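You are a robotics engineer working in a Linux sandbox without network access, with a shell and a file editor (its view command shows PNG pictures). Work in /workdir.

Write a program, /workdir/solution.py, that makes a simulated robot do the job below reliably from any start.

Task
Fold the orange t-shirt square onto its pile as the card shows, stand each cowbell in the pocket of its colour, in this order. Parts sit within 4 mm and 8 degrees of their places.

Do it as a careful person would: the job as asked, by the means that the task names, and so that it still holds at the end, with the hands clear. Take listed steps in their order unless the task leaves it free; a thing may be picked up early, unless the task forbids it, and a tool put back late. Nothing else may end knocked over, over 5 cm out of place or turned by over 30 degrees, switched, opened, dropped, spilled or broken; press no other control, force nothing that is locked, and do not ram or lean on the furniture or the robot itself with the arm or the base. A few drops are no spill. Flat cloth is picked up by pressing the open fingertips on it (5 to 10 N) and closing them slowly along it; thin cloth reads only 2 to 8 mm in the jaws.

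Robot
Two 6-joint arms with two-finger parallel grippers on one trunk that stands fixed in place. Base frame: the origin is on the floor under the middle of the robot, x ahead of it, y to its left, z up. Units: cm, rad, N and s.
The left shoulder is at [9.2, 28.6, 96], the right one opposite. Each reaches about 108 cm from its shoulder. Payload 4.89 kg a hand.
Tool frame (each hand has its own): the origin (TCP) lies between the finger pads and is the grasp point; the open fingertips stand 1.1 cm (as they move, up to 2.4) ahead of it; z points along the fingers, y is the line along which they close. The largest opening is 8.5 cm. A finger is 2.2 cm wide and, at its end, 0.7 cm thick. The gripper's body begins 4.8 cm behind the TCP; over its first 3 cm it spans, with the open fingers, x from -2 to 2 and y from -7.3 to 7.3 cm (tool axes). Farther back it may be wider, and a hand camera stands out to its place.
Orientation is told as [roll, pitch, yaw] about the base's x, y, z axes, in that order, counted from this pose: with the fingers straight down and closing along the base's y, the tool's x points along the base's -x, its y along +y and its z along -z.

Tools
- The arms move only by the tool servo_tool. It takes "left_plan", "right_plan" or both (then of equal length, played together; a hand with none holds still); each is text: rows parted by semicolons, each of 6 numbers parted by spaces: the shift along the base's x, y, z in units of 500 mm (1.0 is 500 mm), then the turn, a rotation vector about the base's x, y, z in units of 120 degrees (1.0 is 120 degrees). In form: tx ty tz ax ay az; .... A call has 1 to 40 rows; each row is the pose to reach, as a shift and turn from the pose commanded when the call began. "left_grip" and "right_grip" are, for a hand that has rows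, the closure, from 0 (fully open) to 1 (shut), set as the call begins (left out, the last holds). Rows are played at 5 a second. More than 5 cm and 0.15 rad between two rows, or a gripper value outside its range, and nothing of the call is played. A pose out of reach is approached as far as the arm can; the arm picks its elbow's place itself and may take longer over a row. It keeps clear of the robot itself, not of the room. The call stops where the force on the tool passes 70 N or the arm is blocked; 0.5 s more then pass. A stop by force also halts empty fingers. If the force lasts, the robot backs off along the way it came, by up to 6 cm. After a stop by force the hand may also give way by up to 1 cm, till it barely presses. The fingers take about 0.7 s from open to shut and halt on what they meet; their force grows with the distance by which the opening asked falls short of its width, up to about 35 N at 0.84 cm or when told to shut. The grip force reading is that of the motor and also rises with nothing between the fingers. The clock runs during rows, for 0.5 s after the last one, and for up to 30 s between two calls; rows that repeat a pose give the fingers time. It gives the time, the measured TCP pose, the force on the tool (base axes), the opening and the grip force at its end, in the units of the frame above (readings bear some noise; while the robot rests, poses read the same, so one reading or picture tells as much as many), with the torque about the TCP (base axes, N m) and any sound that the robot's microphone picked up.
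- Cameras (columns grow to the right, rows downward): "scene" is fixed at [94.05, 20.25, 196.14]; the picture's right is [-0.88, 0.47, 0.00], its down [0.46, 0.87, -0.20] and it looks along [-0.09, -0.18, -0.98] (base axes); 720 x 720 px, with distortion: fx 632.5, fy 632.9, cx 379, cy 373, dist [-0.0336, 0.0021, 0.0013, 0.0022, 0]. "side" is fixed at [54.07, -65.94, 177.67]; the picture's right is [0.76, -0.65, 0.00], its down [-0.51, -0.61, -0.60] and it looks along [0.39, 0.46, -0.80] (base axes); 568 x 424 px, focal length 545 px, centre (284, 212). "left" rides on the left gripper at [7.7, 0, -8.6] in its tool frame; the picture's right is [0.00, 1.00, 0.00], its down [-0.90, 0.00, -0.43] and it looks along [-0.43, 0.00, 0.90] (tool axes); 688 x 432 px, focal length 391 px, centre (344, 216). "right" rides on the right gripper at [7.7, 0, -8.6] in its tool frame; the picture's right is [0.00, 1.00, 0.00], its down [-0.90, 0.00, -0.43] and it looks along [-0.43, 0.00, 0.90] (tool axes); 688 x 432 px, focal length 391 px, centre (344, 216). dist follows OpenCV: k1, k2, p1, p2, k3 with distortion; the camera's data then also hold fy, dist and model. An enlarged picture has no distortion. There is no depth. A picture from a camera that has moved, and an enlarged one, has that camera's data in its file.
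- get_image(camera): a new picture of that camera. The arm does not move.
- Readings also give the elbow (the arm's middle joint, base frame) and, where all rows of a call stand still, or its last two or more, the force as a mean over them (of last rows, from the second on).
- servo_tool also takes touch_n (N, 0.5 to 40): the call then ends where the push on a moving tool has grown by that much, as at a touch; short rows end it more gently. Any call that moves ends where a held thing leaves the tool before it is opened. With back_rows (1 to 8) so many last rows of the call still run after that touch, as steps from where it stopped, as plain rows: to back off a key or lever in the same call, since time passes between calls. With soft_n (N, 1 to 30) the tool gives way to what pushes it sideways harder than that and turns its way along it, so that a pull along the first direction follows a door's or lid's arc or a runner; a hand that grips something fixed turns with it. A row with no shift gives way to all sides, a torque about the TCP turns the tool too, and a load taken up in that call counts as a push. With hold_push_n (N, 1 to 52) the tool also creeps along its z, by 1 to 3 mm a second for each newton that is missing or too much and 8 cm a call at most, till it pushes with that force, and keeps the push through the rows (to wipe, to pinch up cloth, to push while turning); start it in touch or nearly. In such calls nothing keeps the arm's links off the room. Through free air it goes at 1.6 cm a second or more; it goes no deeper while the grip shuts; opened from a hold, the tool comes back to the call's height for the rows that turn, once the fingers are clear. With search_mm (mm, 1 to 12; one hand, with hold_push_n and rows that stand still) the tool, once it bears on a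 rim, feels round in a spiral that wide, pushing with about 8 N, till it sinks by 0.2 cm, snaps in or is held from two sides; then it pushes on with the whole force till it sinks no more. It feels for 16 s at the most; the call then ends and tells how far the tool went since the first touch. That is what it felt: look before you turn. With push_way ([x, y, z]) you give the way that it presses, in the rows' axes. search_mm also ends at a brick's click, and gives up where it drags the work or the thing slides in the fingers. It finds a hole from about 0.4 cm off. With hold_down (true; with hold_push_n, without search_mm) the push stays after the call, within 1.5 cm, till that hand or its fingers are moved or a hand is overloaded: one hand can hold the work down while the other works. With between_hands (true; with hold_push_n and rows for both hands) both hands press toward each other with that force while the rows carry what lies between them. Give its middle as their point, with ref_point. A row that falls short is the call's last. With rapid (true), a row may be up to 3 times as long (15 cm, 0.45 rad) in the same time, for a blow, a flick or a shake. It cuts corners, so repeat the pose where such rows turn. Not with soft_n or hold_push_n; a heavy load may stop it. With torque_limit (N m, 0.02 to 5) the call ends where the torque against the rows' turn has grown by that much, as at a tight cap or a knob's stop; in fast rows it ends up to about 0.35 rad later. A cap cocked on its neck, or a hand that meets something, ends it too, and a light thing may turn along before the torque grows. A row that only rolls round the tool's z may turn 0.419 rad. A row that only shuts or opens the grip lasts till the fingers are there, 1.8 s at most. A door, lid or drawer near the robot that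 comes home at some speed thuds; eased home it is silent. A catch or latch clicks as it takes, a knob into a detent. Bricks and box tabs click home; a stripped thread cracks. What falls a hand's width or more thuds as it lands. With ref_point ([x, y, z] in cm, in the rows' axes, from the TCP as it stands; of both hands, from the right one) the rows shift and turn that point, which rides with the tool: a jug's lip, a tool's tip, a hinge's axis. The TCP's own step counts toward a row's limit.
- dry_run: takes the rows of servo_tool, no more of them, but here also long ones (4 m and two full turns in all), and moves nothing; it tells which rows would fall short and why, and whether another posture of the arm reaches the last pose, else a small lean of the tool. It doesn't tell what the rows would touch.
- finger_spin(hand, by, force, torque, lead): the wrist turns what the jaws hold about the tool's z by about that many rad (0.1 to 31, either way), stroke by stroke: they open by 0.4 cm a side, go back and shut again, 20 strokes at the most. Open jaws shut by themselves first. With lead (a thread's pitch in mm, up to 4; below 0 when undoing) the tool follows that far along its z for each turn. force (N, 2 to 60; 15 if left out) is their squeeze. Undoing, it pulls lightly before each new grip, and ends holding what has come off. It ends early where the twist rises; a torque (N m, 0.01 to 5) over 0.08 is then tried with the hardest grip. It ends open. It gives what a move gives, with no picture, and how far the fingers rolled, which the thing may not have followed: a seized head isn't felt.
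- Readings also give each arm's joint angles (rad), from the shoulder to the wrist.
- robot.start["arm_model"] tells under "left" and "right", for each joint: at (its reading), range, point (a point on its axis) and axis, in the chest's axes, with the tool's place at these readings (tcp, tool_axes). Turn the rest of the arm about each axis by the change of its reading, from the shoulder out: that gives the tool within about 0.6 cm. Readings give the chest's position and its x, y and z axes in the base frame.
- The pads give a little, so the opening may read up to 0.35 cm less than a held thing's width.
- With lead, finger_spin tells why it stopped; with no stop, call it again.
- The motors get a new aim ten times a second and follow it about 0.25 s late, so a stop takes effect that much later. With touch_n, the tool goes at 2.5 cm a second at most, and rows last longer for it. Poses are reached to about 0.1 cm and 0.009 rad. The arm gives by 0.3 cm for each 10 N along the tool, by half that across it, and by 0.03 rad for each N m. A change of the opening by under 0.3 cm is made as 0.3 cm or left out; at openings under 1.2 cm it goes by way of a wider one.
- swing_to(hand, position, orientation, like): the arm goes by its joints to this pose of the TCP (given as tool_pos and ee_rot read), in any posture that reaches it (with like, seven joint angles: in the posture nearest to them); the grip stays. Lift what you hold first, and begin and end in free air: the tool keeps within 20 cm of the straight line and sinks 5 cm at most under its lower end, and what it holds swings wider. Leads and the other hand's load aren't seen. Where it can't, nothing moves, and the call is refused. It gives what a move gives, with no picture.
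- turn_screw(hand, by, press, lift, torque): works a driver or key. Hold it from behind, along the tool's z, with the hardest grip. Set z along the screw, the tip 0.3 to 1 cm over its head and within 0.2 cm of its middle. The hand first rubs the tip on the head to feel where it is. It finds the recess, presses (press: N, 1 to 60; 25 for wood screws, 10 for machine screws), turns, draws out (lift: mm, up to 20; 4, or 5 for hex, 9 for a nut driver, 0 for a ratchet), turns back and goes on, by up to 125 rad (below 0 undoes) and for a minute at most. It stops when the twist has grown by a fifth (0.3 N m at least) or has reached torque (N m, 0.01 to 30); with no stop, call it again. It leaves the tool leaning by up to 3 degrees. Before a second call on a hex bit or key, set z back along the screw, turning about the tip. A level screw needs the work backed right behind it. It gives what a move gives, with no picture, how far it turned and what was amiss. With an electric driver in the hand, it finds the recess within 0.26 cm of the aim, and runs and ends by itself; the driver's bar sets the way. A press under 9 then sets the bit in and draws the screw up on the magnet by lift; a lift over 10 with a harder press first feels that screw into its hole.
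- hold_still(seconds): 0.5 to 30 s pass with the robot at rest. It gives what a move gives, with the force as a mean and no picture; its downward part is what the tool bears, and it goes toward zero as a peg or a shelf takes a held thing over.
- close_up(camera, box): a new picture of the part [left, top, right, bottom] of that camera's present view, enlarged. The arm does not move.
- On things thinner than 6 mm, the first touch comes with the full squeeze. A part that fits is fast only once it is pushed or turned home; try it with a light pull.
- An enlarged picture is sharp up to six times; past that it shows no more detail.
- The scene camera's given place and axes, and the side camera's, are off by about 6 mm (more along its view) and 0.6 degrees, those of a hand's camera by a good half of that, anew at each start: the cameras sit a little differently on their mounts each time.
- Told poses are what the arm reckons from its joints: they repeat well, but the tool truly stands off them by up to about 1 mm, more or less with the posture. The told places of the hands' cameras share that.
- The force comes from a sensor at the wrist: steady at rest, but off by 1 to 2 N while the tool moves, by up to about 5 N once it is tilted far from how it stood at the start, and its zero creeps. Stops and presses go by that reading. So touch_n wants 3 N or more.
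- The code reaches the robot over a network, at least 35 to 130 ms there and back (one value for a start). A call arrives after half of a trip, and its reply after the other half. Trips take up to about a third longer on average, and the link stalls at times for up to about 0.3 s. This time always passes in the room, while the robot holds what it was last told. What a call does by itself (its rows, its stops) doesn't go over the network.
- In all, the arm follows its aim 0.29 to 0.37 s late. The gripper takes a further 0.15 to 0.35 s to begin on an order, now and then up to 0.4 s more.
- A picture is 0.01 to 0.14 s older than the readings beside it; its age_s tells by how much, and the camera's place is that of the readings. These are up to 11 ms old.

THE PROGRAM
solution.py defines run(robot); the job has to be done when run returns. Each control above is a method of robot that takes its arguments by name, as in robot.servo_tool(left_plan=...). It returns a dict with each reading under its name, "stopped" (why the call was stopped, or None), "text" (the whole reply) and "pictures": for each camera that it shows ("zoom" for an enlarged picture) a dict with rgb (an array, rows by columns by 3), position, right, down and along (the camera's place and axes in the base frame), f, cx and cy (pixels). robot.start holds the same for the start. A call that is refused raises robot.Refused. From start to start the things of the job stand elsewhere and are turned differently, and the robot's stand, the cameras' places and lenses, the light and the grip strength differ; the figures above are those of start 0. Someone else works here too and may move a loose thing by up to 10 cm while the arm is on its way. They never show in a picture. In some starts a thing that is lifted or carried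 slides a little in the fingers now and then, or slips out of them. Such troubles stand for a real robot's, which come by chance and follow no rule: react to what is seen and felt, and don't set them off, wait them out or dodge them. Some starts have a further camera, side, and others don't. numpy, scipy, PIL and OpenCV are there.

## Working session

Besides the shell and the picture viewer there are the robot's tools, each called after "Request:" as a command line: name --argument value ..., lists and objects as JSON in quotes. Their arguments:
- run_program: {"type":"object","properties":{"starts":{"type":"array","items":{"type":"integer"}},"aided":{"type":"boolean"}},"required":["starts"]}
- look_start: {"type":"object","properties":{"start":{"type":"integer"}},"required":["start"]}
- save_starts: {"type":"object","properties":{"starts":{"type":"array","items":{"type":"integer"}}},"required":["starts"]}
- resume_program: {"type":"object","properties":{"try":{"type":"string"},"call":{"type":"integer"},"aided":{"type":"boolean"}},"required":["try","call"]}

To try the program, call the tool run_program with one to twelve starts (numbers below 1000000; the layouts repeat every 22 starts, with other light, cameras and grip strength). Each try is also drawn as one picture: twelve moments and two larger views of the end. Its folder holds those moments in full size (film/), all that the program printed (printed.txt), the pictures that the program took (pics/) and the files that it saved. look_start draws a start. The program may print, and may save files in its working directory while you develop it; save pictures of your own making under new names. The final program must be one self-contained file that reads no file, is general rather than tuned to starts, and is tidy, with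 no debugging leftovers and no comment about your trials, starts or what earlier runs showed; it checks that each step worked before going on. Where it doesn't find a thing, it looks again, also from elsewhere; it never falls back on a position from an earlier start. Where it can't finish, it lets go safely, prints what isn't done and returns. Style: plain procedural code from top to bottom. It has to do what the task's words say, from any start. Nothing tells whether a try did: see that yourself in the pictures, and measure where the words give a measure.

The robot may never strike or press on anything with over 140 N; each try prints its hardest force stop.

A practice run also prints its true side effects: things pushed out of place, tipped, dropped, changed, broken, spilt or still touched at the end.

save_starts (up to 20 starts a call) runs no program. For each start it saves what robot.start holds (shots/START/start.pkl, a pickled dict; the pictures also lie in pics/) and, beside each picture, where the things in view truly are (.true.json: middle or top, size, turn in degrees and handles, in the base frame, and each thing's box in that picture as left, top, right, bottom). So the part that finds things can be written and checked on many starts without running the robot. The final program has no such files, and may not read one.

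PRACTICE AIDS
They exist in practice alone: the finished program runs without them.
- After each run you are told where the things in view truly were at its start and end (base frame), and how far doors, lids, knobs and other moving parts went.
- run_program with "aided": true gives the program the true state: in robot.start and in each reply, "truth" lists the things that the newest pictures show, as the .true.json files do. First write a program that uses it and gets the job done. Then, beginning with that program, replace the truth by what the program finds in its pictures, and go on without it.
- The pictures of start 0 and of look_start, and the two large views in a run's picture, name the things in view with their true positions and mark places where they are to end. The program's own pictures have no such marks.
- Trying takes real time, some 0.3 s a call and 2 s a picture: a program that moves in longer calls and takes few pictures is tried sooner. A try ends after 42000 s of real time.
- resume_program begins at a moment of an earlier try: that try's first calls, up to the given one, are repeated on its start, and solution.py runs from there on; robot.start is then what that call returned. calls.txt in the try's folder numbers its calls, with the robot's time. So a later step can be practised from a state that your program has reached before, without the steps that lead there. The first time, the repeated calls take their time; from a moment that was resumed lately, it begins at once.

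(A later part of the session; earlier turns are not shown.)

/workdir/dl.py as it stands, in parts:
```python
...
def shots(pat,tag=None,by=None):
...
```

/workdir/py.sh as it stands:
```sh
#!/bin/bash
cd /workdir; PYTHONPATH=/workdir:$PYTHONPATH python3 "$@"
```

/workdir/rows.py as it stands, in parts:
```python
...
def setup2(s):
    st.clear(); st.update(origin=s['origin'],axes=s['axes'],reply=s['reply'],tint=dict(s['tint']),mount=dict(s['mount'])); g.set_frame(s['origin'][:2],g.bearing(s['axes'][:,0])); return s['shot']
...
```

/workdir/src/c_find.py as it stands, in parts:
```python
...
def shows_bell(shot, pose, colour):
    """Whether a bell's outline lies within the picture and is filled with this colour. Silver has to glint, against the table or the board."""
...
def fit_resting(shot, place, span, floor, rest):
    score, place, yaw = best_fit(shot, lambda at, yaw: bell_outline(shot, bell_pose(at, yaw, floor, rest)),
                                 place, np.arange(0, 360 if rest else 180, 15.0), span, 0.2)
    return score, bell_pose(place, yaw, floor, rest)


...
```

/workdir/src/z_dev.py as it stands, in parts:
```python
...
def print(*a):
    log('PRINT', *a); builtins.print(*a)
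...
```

```bash
cd /workdir && python3 - <<'E'
import glob,re,numpy as np
n=0;picks=0
for f in sorted(glob.glob('runs/02[1-5]*/log.txt')):
    L=open(f).read().splitlines(); pick=None
    for i,l in enumerate(L):
        if l.startswith('PICK') and 'None' not in l:
            picks+=1; m=re.search(r'\| \w (\[.*?\])',L[i-1]); pick=(l.split()[1],np.array(eval(m[1])),re.search(r'\[.*\]',l)[0])
        if 'held thing' in l and 'carry_bell' in l and pick:
            p=np.array(eval(re.search(r'\| \w (\[.*?\])',l)[1])); row=re.search(r'row (\d+)',l)[1]
            e=next((x for x in L[i:i+25] if x.startswith('EXAMINED '+pick[0])),'')
            q=re.search(r'(\[.*?\]) rest (\d) floor (\S+)',e)
            if q:
                q0=np.array(eval(q[1]))
                print(f.split('/')[1][-4:],l.split()[1].split('<')[0][:10],'row',row,'from',pick[1][:2],'to',pick[2],'stop',p,'rest',q0,q[2],q[3],'d %.1f'%np.linalg.norm(q0-p[:2]))
print(picks)
E
```

```text
1711 carry_bell row 21 from [ 52.6 -25. ] to [14.5, -11.1] stop [ 43.6 -20.9   5.4] rest [ 43.37 -22.49] 1 0.0 d 1.6
1719 carry_bell row 7 from [ 11.2 -19.5] to [33.0, -4.0] stop [ 16.9 -18.3   7.1] rest [ 16.   -23.29] 0 0.0 d 5.1
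1760 carry_bell row 6 from [  4.4 -29.5] to [13.5, -21.6] stop [  5.4 -26.6   8. ] rest [  8.53 -23.59] 1 0.0 d 4.3
1772 carry_bell row 5 from [ 10.  -14.8] to [26.7, -43.3] stop [ 11.7 -19.8   4. ] rest [  8.85 -16.2 ] 0 0.0 d 4.6
1772 carry_bell row 7 from [ 4.5 -8.4] to [24.6, -32.8] stop [  9.2 -17.6   3.9] rest [  7.03 -11.3 ] 0 0.0 d 6.7
1774 carry_bell row 19 from [  3.1 -33.6] to [34.5, -14.5] stop [ 22.9 -16.8   7. ] rest [ 17.   -19.05] 0 2.1 d 6.3
1796 carry_bell row 13 from [ 12.4 -44.6] to [42.0, -44.5] stop [ 16.1 -37.6   5.9] rest [ 23.71 -36.85] 0 0.0 d 7.6
1818 carry_bell row 8 from [ 27.7 -20.7] to [40.5, -20.5] stop [ 37.8 -20.6   4. ] rest [ 41.32 -21.66] 1 0.0 d 3.7
1820 carry_bell row 18 from [  6.1 -26.6] to [33.7, -34.3] stop [ 27.1 -35.1   7.1] rest [ 18.36 -28.7 ] 1 0.0 d 10.8
1821 carry_bell row 10 from [  5.2 -34. ] to [48.0, -34.0] stop [ 18.5 -32.8   7.1] rest [ 13.52 -34.65] 0 0.0 d 5.3
1839 carry_bell row 22 from [ 42.1 -35.4] to [13.4, -17.1] stop [ 13.7 -20.    7.1] rest [ 15.55 -32.33] 2 0.0 d 12.5
1843 carry_bell row 23 from [ 10.7 -39.6] to [42.0, -38.5] stop [ 41.7 -45.5   3.4] rest [ 37.8  -49.67] 1 0.0 d 5.7
1843 carry_bell row 6 from [ 4.4 -5.6] to [14.3, -6.2] stop [ 8.6 -5.8  7.1] rest [13.7  -5.92] 1 0.0 d 5.1
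445
```

```bash
cd /workdir && cat > tmp/ex.py <<'E'
from rows import *
import re,itertools,glob
for d in sorted(glob.glob('/workdir/runs/02[1-5]*')):
    try: L=open(d+'/log.txt').read().splitlines()
    except Exception: continue
    ex=[(i,l) for i,l in enumerate(L) if l.startswith('EXAMINED')][:5]
    if not ex: continue
    S=[s for s in shots(d.split('/')[-1]) if 'examine_bell' in s['by']]
    for k,(i,l) in enumerate(ex):
        pair=S[2*k:2*k+2]
        if len(pair)<2: break
        sv=next(x for x in L[i:] if x.startswith('SURVEY')); m=re.search(r'board (\[.*?\]) (\S+)',sv)
        sh=[setup2(s) for s in pair]; st['board']=(np.array(eval(m[1])),float(m[2]))
        q=re.search(r'EXAMINED (\w+) (\[.*?\]) rest (\d) floor (\S+) true (\[.*?\])',l); c,place,rest,floor=q[1],np.array(eval(q[2])),int(q[3]),float(q[4])
        fits=[g.fit_resting(s,place,1.5,floor,rest) for s in sh]
        print(d[-4:],c,q[2],rest,floor,'true',q[5],' '.join('%.2f %d'%(sc,g.shows_bell(s,p,c)) for s,(sc,p) in zip(sh,fits)),'gap %.1f'%np.linalg.norm(fits[0][1][0]-fits[1][1][0]))
E
./py.sh tmp/ex.py 2>&1 | cut -c1-130
```

```text
1697 red [49.14, -36.76] 0 0.0 true [nan, nan, nan] 0.64 1 0.69 1 gap 0.0
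1697 red [49.14, -36.74] 0 0.0 true [nan, nan, nan] 0.64 1 0.69 1 gap 0.1
1697 red [49.14, -36.77] 0 0.0 true [nan, nan, nan] 0.64 1 0.69 1 gap 0.1
1697 red [49.1, -36.79] 0 0.0 true [nan, nan, nan] 0.62 1 0.70 1 gap 0.1
1697 red [49.11, -36.8] 0 0.0 true [nan, nan, nan] 0.64 1 0.70 1 gap 0.1
1699 red [24.63, -21.59] 0 0.0 true [nan, nan, nan] 0.71 1 0.64 1 gap 0.1
1705 silver [13.12, -28.36] 0 2.1 true [nan, nan, nan] 0.54 1 0.60 1 gap 0.3
1705 silver [13.07, -28.38] 0 2.1 true [nan, nan, nan] 0.55 1 0.60 1 gap 0.3
1705 silver [13.15, -28.23] 0 2.1 true [nan, nan, nan] 0.51 1 0.62 1 gap 0.3
1705 silver [13.14, -28.16] 0 2.1 true [nan, nan, nan] 0.51 1 0.57 1 gap 0.3
1705 silver [13.14, -28.28] 0 2.1 true [nan, nan, nan] 0.56 1 0.60 1 gap 0.3
1711 silver [49.45, -16.05] 0 0.0 true [nan, nan, nan] 0.60 1 0.59 1 gap 0.0
1711 green [43.37, -22.49] 1 0.0 true [nan, nan, nan] 0.61 1 0.62 1 gap 0.1
1719 silver [16.0, -23.29] 0 0.0 true [15.95, -23.34, 2.9] 0.54 1 0.56 1 gap 0.1
1719 silver [48.4, -12.55] 0 0.0 true [48.4, -12.52, 2.9] 0.59 1 0.55 1 gap 0.1
1719 silver [48.42, -12.6] 0 0.0 true [48.4, -12.52, 2.9] 0.60 1 0.56 1 gap 0.1
1719 silver [48.38, -12.58] 0 0.0 true [48.4, -12.52, 2.9] 0.60 1 0.55 1 gap 0.1
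1719 silver [48.41, -12.55] 0 0.0 true [48.4, -12.52, 2.9] 0.61 1 0.55 1 gap 0.1
1726 silver [21.08, -15.9] 0 0.0 true [21.06, -15.97, 2.9] 0.61 1 0.55 1 gap 0.2
1732 blue [2.67, -27.93] 0 0.0 true [2.64, -28.05, 2.9] 0.71 1 0.59 1 gap 0.1
1734 gold [38.31, -8.97] 0 2.1 true [38.1, -8.85, 5.1] 0.46 1 0.49 1 gap 0.1
1734 gold [38.24, -8.98] 0 2.1 true [38.1, -8.95, 5.0] 0.44 1 0.51 1 gap 0.1
1736 blue [34.66, -3.65] 0 0.0 true [34.57, -3.66, 2.9] 0.59 1 0.60 1 gap 0.1
1752 red [42.05, -44.6] 0 0.0 true [42.12, -44.47, 2.9] 0.71 1 0.64 1 gap 0.2
1754 green [57.03, -43.06] 0 0.0 true [56.92, -43.12, 2.9] 0.58 1 0.61 1 gap 0.1
1760 red [8.53, -23.59] 1 0.0 true [8.47, -23.54, 1.7] 0.67 1 0.66 1 gap 0.3
1772 gold [8.85, -16.2] 0 0.0 true [8.85, -16.25, 2.9] 0.69 1 0.75 1 gap 0.0
1772 red [7.03, -11.3] 0 0.0 true [6.99, -11.34, 2.9] 0.67 1 0.68 1 gap 0.0
1773 silver [44.37, -14.34] 2 0.0 true [44.55, -14.38, 1.6] 0.53 1 0.53 1 gap 0.0
1773 silver [44.35, -14.34] 2 0.0 true [44.55, -14.38, 1.6] 0.53 1 0.51 1 gap 0.3
1773 silver [44.32, -14.35] 2 0.0 true [44.55, -14.38, 1.6] 0.52 1 0.49 1 gap 0.2
1773 silver [44.36, -14.33] 2 0.0 true [44.55, -14.38, 1.6] 0.51 1 0.50 1 gap 0.2
1773 silver [44.4, -14.38] 2 0.0 true [44.55, -14.38, 1.6] 0.53 1 0.49 1 gap 0.4
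1774 gold [17.0, -19.05] 0 2.1 true [17.05, -18.92, 5.3] 0.70 1 0.67 1 gap 0.2
1774 green [5.8, -18.53] 0 0.0 true [5.95, -18.57, 2.9] 0.63 1 0.54 1 gap 0.1
1777 red [4.98, -34.22] 0 0.0 true [4.82, -34.07, 2.9] 0.73 1 0.70 1 gap 0.2
1777 red [4.87, -33.69] 0 0.0 true [4.82, -33.5, 2.9] 0.71 1 0.70 1 gap 0.2
1777 silver [50.57, -16.21] 0 0.0 true [50.37, -16.22, 2.9] 0.62 1 0.56 1 gap 0.2
1796 red [23.71, -36.85] 0 0.0 true [23.74, -36.97, 2.9] 0.76 1 0.66 1 gap 0.1
1796 blue [19.43, -41.82] 0 0.0 true [19.42, -41.84, 2.9] 0.67 1 0.58 1 gap 0.1
1796 red [42.23, -37.17] 0 0.0 true [42.2, -37.23, 2.9] 0.71 1 0.67 1 gap 0.2
1811 silver [25.73, -20.78] 0 0.0 true [25.7, -20.65, 2.9] 0.57 1 0.60 1 gap 0.2
1818 gold [33.35, -15.38] 0 0.0 true [33.24, -15.24, 2.9] 0.75 1 0.66 1 gap 0.3
1818 gold [33.34, -15.38] 0 0.0 true [33.24, -15.24, 2.9] 0.74 1 0.68 1 gap 0.3
1818 silver [41.32, -21.66] 1 0.0 true [41.21, -21.43, 1.1] 0.62 1 0.58 0 gap 0.6
1818 gold [33.36, -15.41] 0 0.0 true [33.24, -15.24, 2.9] 0.74 1 0.67 1 gap 0.3
1818 silver [41.3, -21.66] 1 0.0 true [41.21, -21.43, 1.1] 0.63 1 0.58 0 gap 0.5
1820 blue [18.36, -28.7] 1 0.0 true [18.45, -28.8, 1.1] 0.63 1 0.64 1 gap 0.1
1821 gold [40.93, -39.5] 0 0.0 true [40.96, -39.53, 2.9] 0.64 1 0.71 1 gap 0.1
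1821 gold [40.9, -39.49] 0 0.0 true [40.96, -39.53, 2.9] 0.65 1 0.70 1 gap 0.2
1821 gold [40.9, -39.52] 0 0.0 true [40.96, -39.53, 2.9] 0.65 1 0.71 1 gap 0.1
1821 red [13.52, -34.65] 0 0.0 true [13.47, -34.67, 2.9] 0.69 1 0.66 1 gap 0.1
1821 gold [40.9, -39.52] 0 0.0 true [40.96, -39.53, 2.9] 0.66 1 0.71 1 gap 0.2
1839 green [15.55, -32.33] 2 0.0 true [15.55, -32.23, 1.6] 0.56 1 0.62 1 gap 0.1
1843 gold [37.8, -49.67] 1 0.0 true [37.86, -49.48, 1.1] 0.70 1 0.73 1 gap 0.3
1843 blue [13.7, -5.92] 1 0.0 true [-17.94, 0.17, -68.3] 0.44 1 0.46 1 gap 0.3
1843 blue [14.44, -5.05] 0 2.1 true [-17.94, 0.17, -68.3] 0.41 1 0.40 1 gap 1.0
1843 blue [13.67, -5.86] 1 0.0 true [-17.94, 0.17, -68.3] 0.45 1 0.45 1 gap 4.8
1843 blue [35.42, -4.4] 0 2.1 true [-17.94, 0.17, -68.3] 0.39 1 0.37 1 gap 1.4
```

```bash
cd /workdir && cat build.sh && wc -l src/* && cat src/a_base.py
```

```text
#!/bin/bash
cd /workdir; CORE="src/a_base.py src/b_see.py src/c_find.py src/d_things.py src/e_shirt.py src/f_run.py"
if [ "$1" = final ]; then cat $CORE > solution.py; else cat $CORE src/z_dev.py src/x_log.py src/$1.py > solution.py; fi
python3 -m py_compile solution.py && wc -l solution.py
   339 src/a_base.py
   220 src/b_see.py
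   336 src/c_find.py
   446 src/d_things.py
   509 src/e_shirt.py
    85 src/f_run.py
    24 src/x_bells.py
    24 src/x_full.py
    59 src/x_log.py
    26 src/x_pile.py
    41 src/x_survey.py
    69 src/z_dev.py
  2178 total
"""Folds the orange t-shirt onto its pile, then stands each cowbell in its pocket.

All places are in the table's frame, in cm: the origin is the front left corner of
the top, x runs away from the robot, y to the left (so the table lies at y < 0) and
z up. Angles are in degrees. A pose is a pair of TCP position and rotation matrix.
"""
import itertools

import cv2
import numpy as np
from scipy.spatial.transform import Rotation

HANDS = ("left", "right")
SIDE = {"left": 1.0, "right": -1.0}
UP = np.array([0.0, 0.0, 1.0])
FINGERS_DOWN = np.diag([-1.0, 1.0, -1.0])
CAMERA_MOUNT = np.array([7.7, 0.0, -8.6])
OPEN = 8.5
TRAVEL_HEIGHT = 17.0
LEAST_REACH = 30.0
# Balls that cover the gripper's body, its fingers and the camera: x, y, z in the tool's frame, and radius.
GRIPPER_BALLS = np.array([(0, 4.7, -5.5, 2.6), (0, -4.7, -5.5, 2.6), (0, 3, 0, 1.8), (0, -3, 0, 1.8), (7.7, 0, -9.5, 2.8)])

TABLE_TOP = 74.0
TABLE_DEPTH, TABLE_WIDTH, TABLE_RIM = 68.0, 123.0, 1.8
BOARD_HALF = np.array([3.32, 13.5])
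POCKET_PITCH, POCKET_FLOOR, POCKET_RIM = 5.4, 1.8, 2.4
FOLDED = np.array([22.0, 18.0])
PILE_HEIGHT = 4.1
MOST_CARRIES = 10
COLOURS = ("gold", "silver", "red", "green", "blue")

# Colours as (log red/green, log blue/green), counted from those of the table top.
CHROMA = {"gold": (0.45, -1.25), "silver": (0.20, -0.15), "red": (1.40, -0.27), "green": (-0.55, -0.70),
          "blue": (-0.38, 0.48), "cloth": (0.82, -0.70), "wood": (0.52, -0.58)}

# What the program knows: the robot, its last reply, the table's frame, the commanded
# poses, each camera's corrections and the places of the things.
state = {}


class Trouble(Exception):
    """A step has failed in a way that the program cannot mend."""


# ---------------------------------------------------------------- geometry

def heading(angle):
    return np.array([np.cos(np.radians(angle)), np.sin(np.radians(angle))])


def bearing(vector):
    return np.degrees(np.arctan2(vector[1], vector[0]))


def wrap(angle, period=360.0):
    return (angle + period / 2) % period - period / 2


def unit(vector):
    return vector / max(np.linalg.norm(vector), 1e-9)


def about_z(angle):
    cos, sin = heading(angle)
    return np.array([[cos, -sin, 0.0], [sin, cos, 0.0], [0.0, 0.0, 1.0]])


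def leaning(angle, toward):
    """The rotation that swings fingers pointing down by this angle toward a bearing."""
    axis = np.array([*heading(toward - 90), 0.0])
    return Rotation.from_rotvec(axis * np.radians(angle)).as_matrix()


def grip_turn(yaw, lean=0.0):
    """Fingers closing across the bearing yaw and leaning toward it, so both tips stay level."""
    return leaning(lean, yaw) @ about_z(yaw) @ FINGERS_DOWN


def tips_ahead(width):
    """How far the fingertips stand ahead of the TCP at this opening."""
    return np.sqrt(32.5 - (width / 2 - 0.6) ** 2) - 3.27


def tips_at(place, height, turn, width=0.0):
    """The pose that has the fingertips at this place and height."""
    return np.array([place[0], place[1], height]) - turn[:, 2] * tips_ahead(width), turn


def tips_of(pose, width=0.0):
    return pose[0] + pose[1][:, 2] * tips_ahead(width)


def shifted(pose, shift):
    return pose[0] + shift, pose[1]


def carried(pose, start, end):
    """Where a pose gets to when it rides along from the pose start to the pose end."""
    turn = end[1] @ start[1].T
    return end[0] + turn @ (pose[0] - start[0]), turn @ pose[1]


def lean_of(turn):
    return np.degrees(np.arccos(np.clip(-turn[2, 2], -1, 1)))


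def angle_between(pose, other):
    return np.degrees(Rotation.from_matrix(pose[1] @ other[1].T).magnitude())


def pieces(corners, closed=False, length=0.3):
    """A line through these corners, cut into short pieces."""
    corners = np.array([*corners, *corners[:closed]], float)
    run = np.concatenate([[0], np.cumsum(np.linalg.norm(np.diff(corners, axis=0), axis=1))])
    marks = np.linspace(0, run[-1], int(run[-1] / length) + 2)
    points = np.stack([np.interp(marks, run, corners[:, i]) for i in range(3)], 1)
    return np.stack([points[:-1], points[1:]], 1)


def to_segment(points, start, end):
    """Distance of each point from a line segment."""
    along = end - start
    share = np.clip((points - start) @ along / max(along @ along, 1e-9), 0, 1)
    return np.linalg.norm(points - start - share[..., None] * along, axis=-1)


def to_rectangle(points, middle, yaw, half):
    """Distance of each point from a rectangle; negative inside."""
    local = np.abs((points - middle) @ np.stack([heading(yaw), heading(yaw + 90)], 1)) - half
    return np.linalg.norm(np.maximum(local, 0), axis=-1) + np.minimum(local.max(-1), 0)


# ---------------------------------------------------------------- the arms

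def wrist_of(hand, pose):
    """Where the wrist is at a pose, counted from the shoulder."""
    return pose[0] - 24.2 * pose[1][:, 2] - state["shoulder"][hand]


def posture(hand, pose):
    """The reach to spare (cm), the wrist's roll and the arm's bearing at a pose."""
    wrist, turn = wrist_of(hand, pose), pose[1]
    arm = bearing(wrist) + SIDE[hand] * np.degrees(np.arcsin(min(1, 13.4 / np.hypot(*wrist[:2]))))
    link = unit(np.cross(turn[:, 2], [*heading(arm + 90), 0]))
    joint = wrist - 10 * link
    spare = 81.65 - np.hypot(joint[:2] @ heading(arm), joint[2])
    return spare, bearing([-turn[:, 0] @ link, -turn[:, 1] @ link]), arm


def reaches(hand, pose, margin=1.0):
    """Whether the arm gets to a pose: not too far out, not rolled too far, and with the wrist clear of the shoulder."""
    spare, roll, _ = posture(hand, pose)
    return spare > margin and abs(roll) < 168 and np.hypot(*wrist_of(hand, pose)[:2]) > LEAST_REACH


def within_reach(hand, pose):
    """The pose, leaned about the fingertips as far as the arm needs it to be; if it is still too far out, drawn in."""
    tips = tips_of(pose)
    for _ in range(20):
        if np.hypot(*wrist_of(hand, pose)[:2]) < LEAST_REACH:
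            pose = tips_at(tips, tips[2], leaning(2, bearing(-wrist_of(hand, pose))) @ pose[1])
    stretched = leaning(60, bearing(tips - state["shoulder"][hand])) @ -UP
    axis = unit(np.cross(pose[1][:, 2], stretched))
    for angle in np.arange(0, np.arccos(min(1.0, pose[1][:, 2] @ stretched)) + 0.01, 0.035):
        leaned = tips_at(tips, tips[2], Rotation.from_rotvec(axis * angle).as_matrix() @ pose[1])
        spare = posture(hand, leaned)[0]
        if spare > 0.8:
            return leaned
    return shifted(leaned, 1.1 * (spare - 0.8) * np.append(heading(bearing(stretched)), 0))


def extra_lean(hand, pose):
    return angle_between(pose, within_reach(hand, pose))


def arm_balls(hand, pose):
    """Balls that cover an arm from the shoulder to the fingertips."""
    position, turn = pose
    shoulder, left = state["shoulder"][hand], np.array([*heading(posture(hand, pose)[2] + 90), 0])
    wrist = position - 24.2 * turn[:, 2]
    joint = wrist - 10 * unit(np.cross(turn[:, 2], left))
    chord = joint + 12.7 * SIDE[hand] * left - shoulder
    elbow = shoulder + chord / 2 + unit(np.cross(chord, left)) * np.sqrt(max(0, 40.85 ** 2 - chord @ chord / 4))
    links = pieces([elbow, shoulder + chord, joint, wrist, position - 8 * turn[:, 2]], length=2.0)[:, 1]
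    upper = np.vstack([np.linspace(shoulder, elbow, 8) - 14 * SIDE[hand] * left, elbow - 7 * SIDE[hand] * left, elbow])
    return np.vstack([np.insert(upper, 3, 6.0, 1), np.insert(links, 3, 4.5, 1),
                      np.column_stack([position + GRIPPER_BALLS[:, :3] @ turn.T, GRIPPER_BALLS[:, 3]])])


def arms_apart(poses):
    """The gap between the two arms when the hands have these poses."""
    left, right = (arm_balls(hand, poses[hand]) for hand in HANDS)
    return (np.linalg.norm(left[:, None, :3] - right[:, :3], axis=-1) - left[:, 3:] - right[:, 3]).min()


def least_gap(stations):
    return min(arms_apart({hand: within_reach(hand, station[hand]) for hand in HANDS}) for station in stations)


def unrolled(hand, pose):
    """A pose as position, lean vector and a yaw that is continuous over the wrist's range."""
    lean, toward = lean_of(pose[1]), bearing(pose[1][:, 2])
    yaw = bearing((leaning(lean, toward).T @ pose[1] @ FINGERS_DOWN)[:, 0])
    _, roll, arm = posture(hand, pose)
    return np.array([*pose[0], *(lean * heading(toward)), arm + roll + wrap(yaw - arm - roll)])


def rolled(numbers):
    lean = numbers[3:5]
    return numbers[:3], leaning(np.linalg.norm(lean), bearing(lean)) @ about_z(numbers[5]) @ FINGERS_DOWN


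def measured(hand):
    reply = state["reply"]
    turn = Rotation.from_euler("xyz", reply[hand + "_ee_rot"]).as_matrix() @ FINGERS_DOWN
    return state["axes"].T @ (reply[hand + "_tool_pos"] - state["origin"]), state["axes"].T @ turn


def opening(hand):
    return state["reply"][hand + "_gripper_width"]


def push_up(hand):
    return state["reply"][hand + "_contact_force"][2]


def tension():
    """How hard what both hands hold pulls them toward each other."""
    apart = state["axes"] @ unit(state["aim"]["left"][0] - state["aim"]["right"][0])
    return np.subtract(state["reply"]["right_contact_force"], state["reply"]["left_contact_force"]) @ apart / 2


def play(rows, widths=None, **options):
    """Plays poses row by row, for one hand or both. Tells whether they ran to their end."""
    for hand, width in (widths or {}).items():
        options[hand + "_grip"] = float(np.clip(1 - width / OPEN, 0, 1))
    for first in range(0, len(next(iter(rows.values()))), 40):
        for hand, poses in rows.items():
            position, turn = state["aim"][hand]
            options[hand + "_plan"] = "; ".join(
                " ".join("%.5f" % value for value in (
                    *state["axes"] @ (p - position) / 50,
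                    *state["axes"] @ Rotation.from_matrix(r @ turn.T).as_rotvec() / np.radians(120)))
                for p, r in poses[first:first + 40])
            state["aim"][hand] = poses[first:first + 40][-1]
        reply = state["reply"] = state["robot"].servo_tool(**options)
        astray = any(np.linalg.norm(measured(hand)[0] - state["aim"][hand][0]) > 1.5 for hand in rows)
        if reply["stopped"] or astray or "hold_push_n" in options:
            state["aim"].update({hand: measured(hand) for hand in rows})
            if reply["stopped"] or (astray and "hold_push_n" not in options):
                return False
    return True


def rows_through(stations, step):
    """Rows from the commanded poses through stations; each station holds a pose for each moving hand."""
    rows = {hand: [] for hand in stations[0]}
    here = {hand: unrolled(hand, state["aim"][hand]) for hand in rows}
    for station in stations:
        there = {hand: unrolled(hand, within_reach(hand, station[hand])) for hand in rows}
        gaps = [there[hand] - here[hand] for hand in rows]
        count = int(np.ceil(max(0.5, *(np.linalg.norm(gap[:3]) / step for gap in gaps),
                                *((np.linalg.norm(gap[3:5]) + abs(gap[5])) / 8.3 for gap in gaps))))
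        for hand, gap in zip(rows, gaps):
            rows[hand] += [rolled(here[hand] + gap * (k + 1) / count) for k in range(count)]
        here = there
    return rows


def move_through(stations, widths=None, step=4.5, hold=0, **options):
    """Takes one hand or both through stations, and holds the last one for so many rows."""
    return play({hand: poses + poses[-1:] * hold for hand, poses in rows_through(stations, step).items()}, widths, **options)


def move(hand, poses, **options):
    return move_through([{hand: pose} for pose in poses], **options)


def set_fingers(widths, rows=2):
    return play({hand: [state["aim"][hand]] * rows for hand in widths}, widths)


def raised(pose, height=TRAVEL_HEIGHT):
    return shifted(pose, UP * max(0.0, height - tips_of(pose)[2]))


def backed(pose, distance):
    return shifted(pose, -pose[1][:, 2] * distance)


def resting(hand):
    """A pose in front of the hand's own shoulder, clear of the other arm."""
    forward = bearing(state["axes"][0])
    return tips_at(state["shoulder"][hand][:2] + 44 * heading(forward + 12 * SIDE[hand]), 27, grip_turn(forward))


def nearer_hand(place):
    return min(HANDS, key=lambda hand: np.linalg.norm(place - state["shoulder"][hand][:2]) - 6 * SIDE[hand])


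def safe_route(start, end):
    """The stations between two pairs of poses that keep the arms apart: none, by turns, or drawn back toward rest."""
    def drawn_back(poses):
        return {hand: shifted(pose, 16 * unit(resting(hand)[0] - pose[0])) for hand, pose in poses.items()}

    def gap(route):
        rows = rows_through([start, *route, end], 3.0)
        return min(arms_apart(dict(zip(rows, pair))) for pair in zip(*rows.values()))

    rest = {hand: resting(hand) for hand in HANDS}
    routes = ([], [drawn_back(start)], [drawn_back(end)], *([dict(start, **{hand: end[hand]})] for hand in HANDS),
              [drawn_back(start), drawn_back(end)], *([dict(start, **{hand: rest[hand]}), dict(end, **{hand: rest[hand]})] for hand in HANDS), [rest])
    enough = min(5.0, arms_apart(state["aim"]) - 0.5, arms_apart(end) - 0.5)
    for route in routes:
        if gap(route) > enough:
            return route
    return max(routes, key=gap)


def travel(goals, widths=None, hold=1):
    """Takes empty hands to poses: up, across above all things, and down. A hand with no goal goes to rest.

    If the arms are held up, they move apart and try again by way of their resting poses.
    """
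    goals = {hand: goals.get(hand, resting(hand)) for hand in HANDS}
    for detour, height in (([], TRAVEL_HEIGHT), ([{hand: resting(hand) for hand in HANDS}], TRAVEL_HEIGHT - 6)):
        start = {hand: raised(pose) for hand, pose in state["aim"].items()}
        end = {hand: within_reach(hand, raised(pose, height)) for hand, pose in goals.items()}
        if widths and min(tips_of(pose)[2] for pose in state["aim"].values()) < 7:
            move_through([start])
        if move_through([start, *(detour or safe_route(start, end)), end, goals], widths, hold=hold):
            # A stop or a push leaves the robot's own aim a little off the one kept here; in free air the reading tells it.
            for hand in HANDS:
                if np.linalg.norm(measured(hand)[0] - state["aim"][hand][0]) > 0.25:
                    state["aim"][hand] = measured(hand)
            return
        move_through([{hand: shifted(pose, 8 * SIDE[hand] * state["axes"][1] + 6 * UP) for hand, pose in state["aim"].items()}])
    raise Trouble("an arm cannot get to where it is needed")
```

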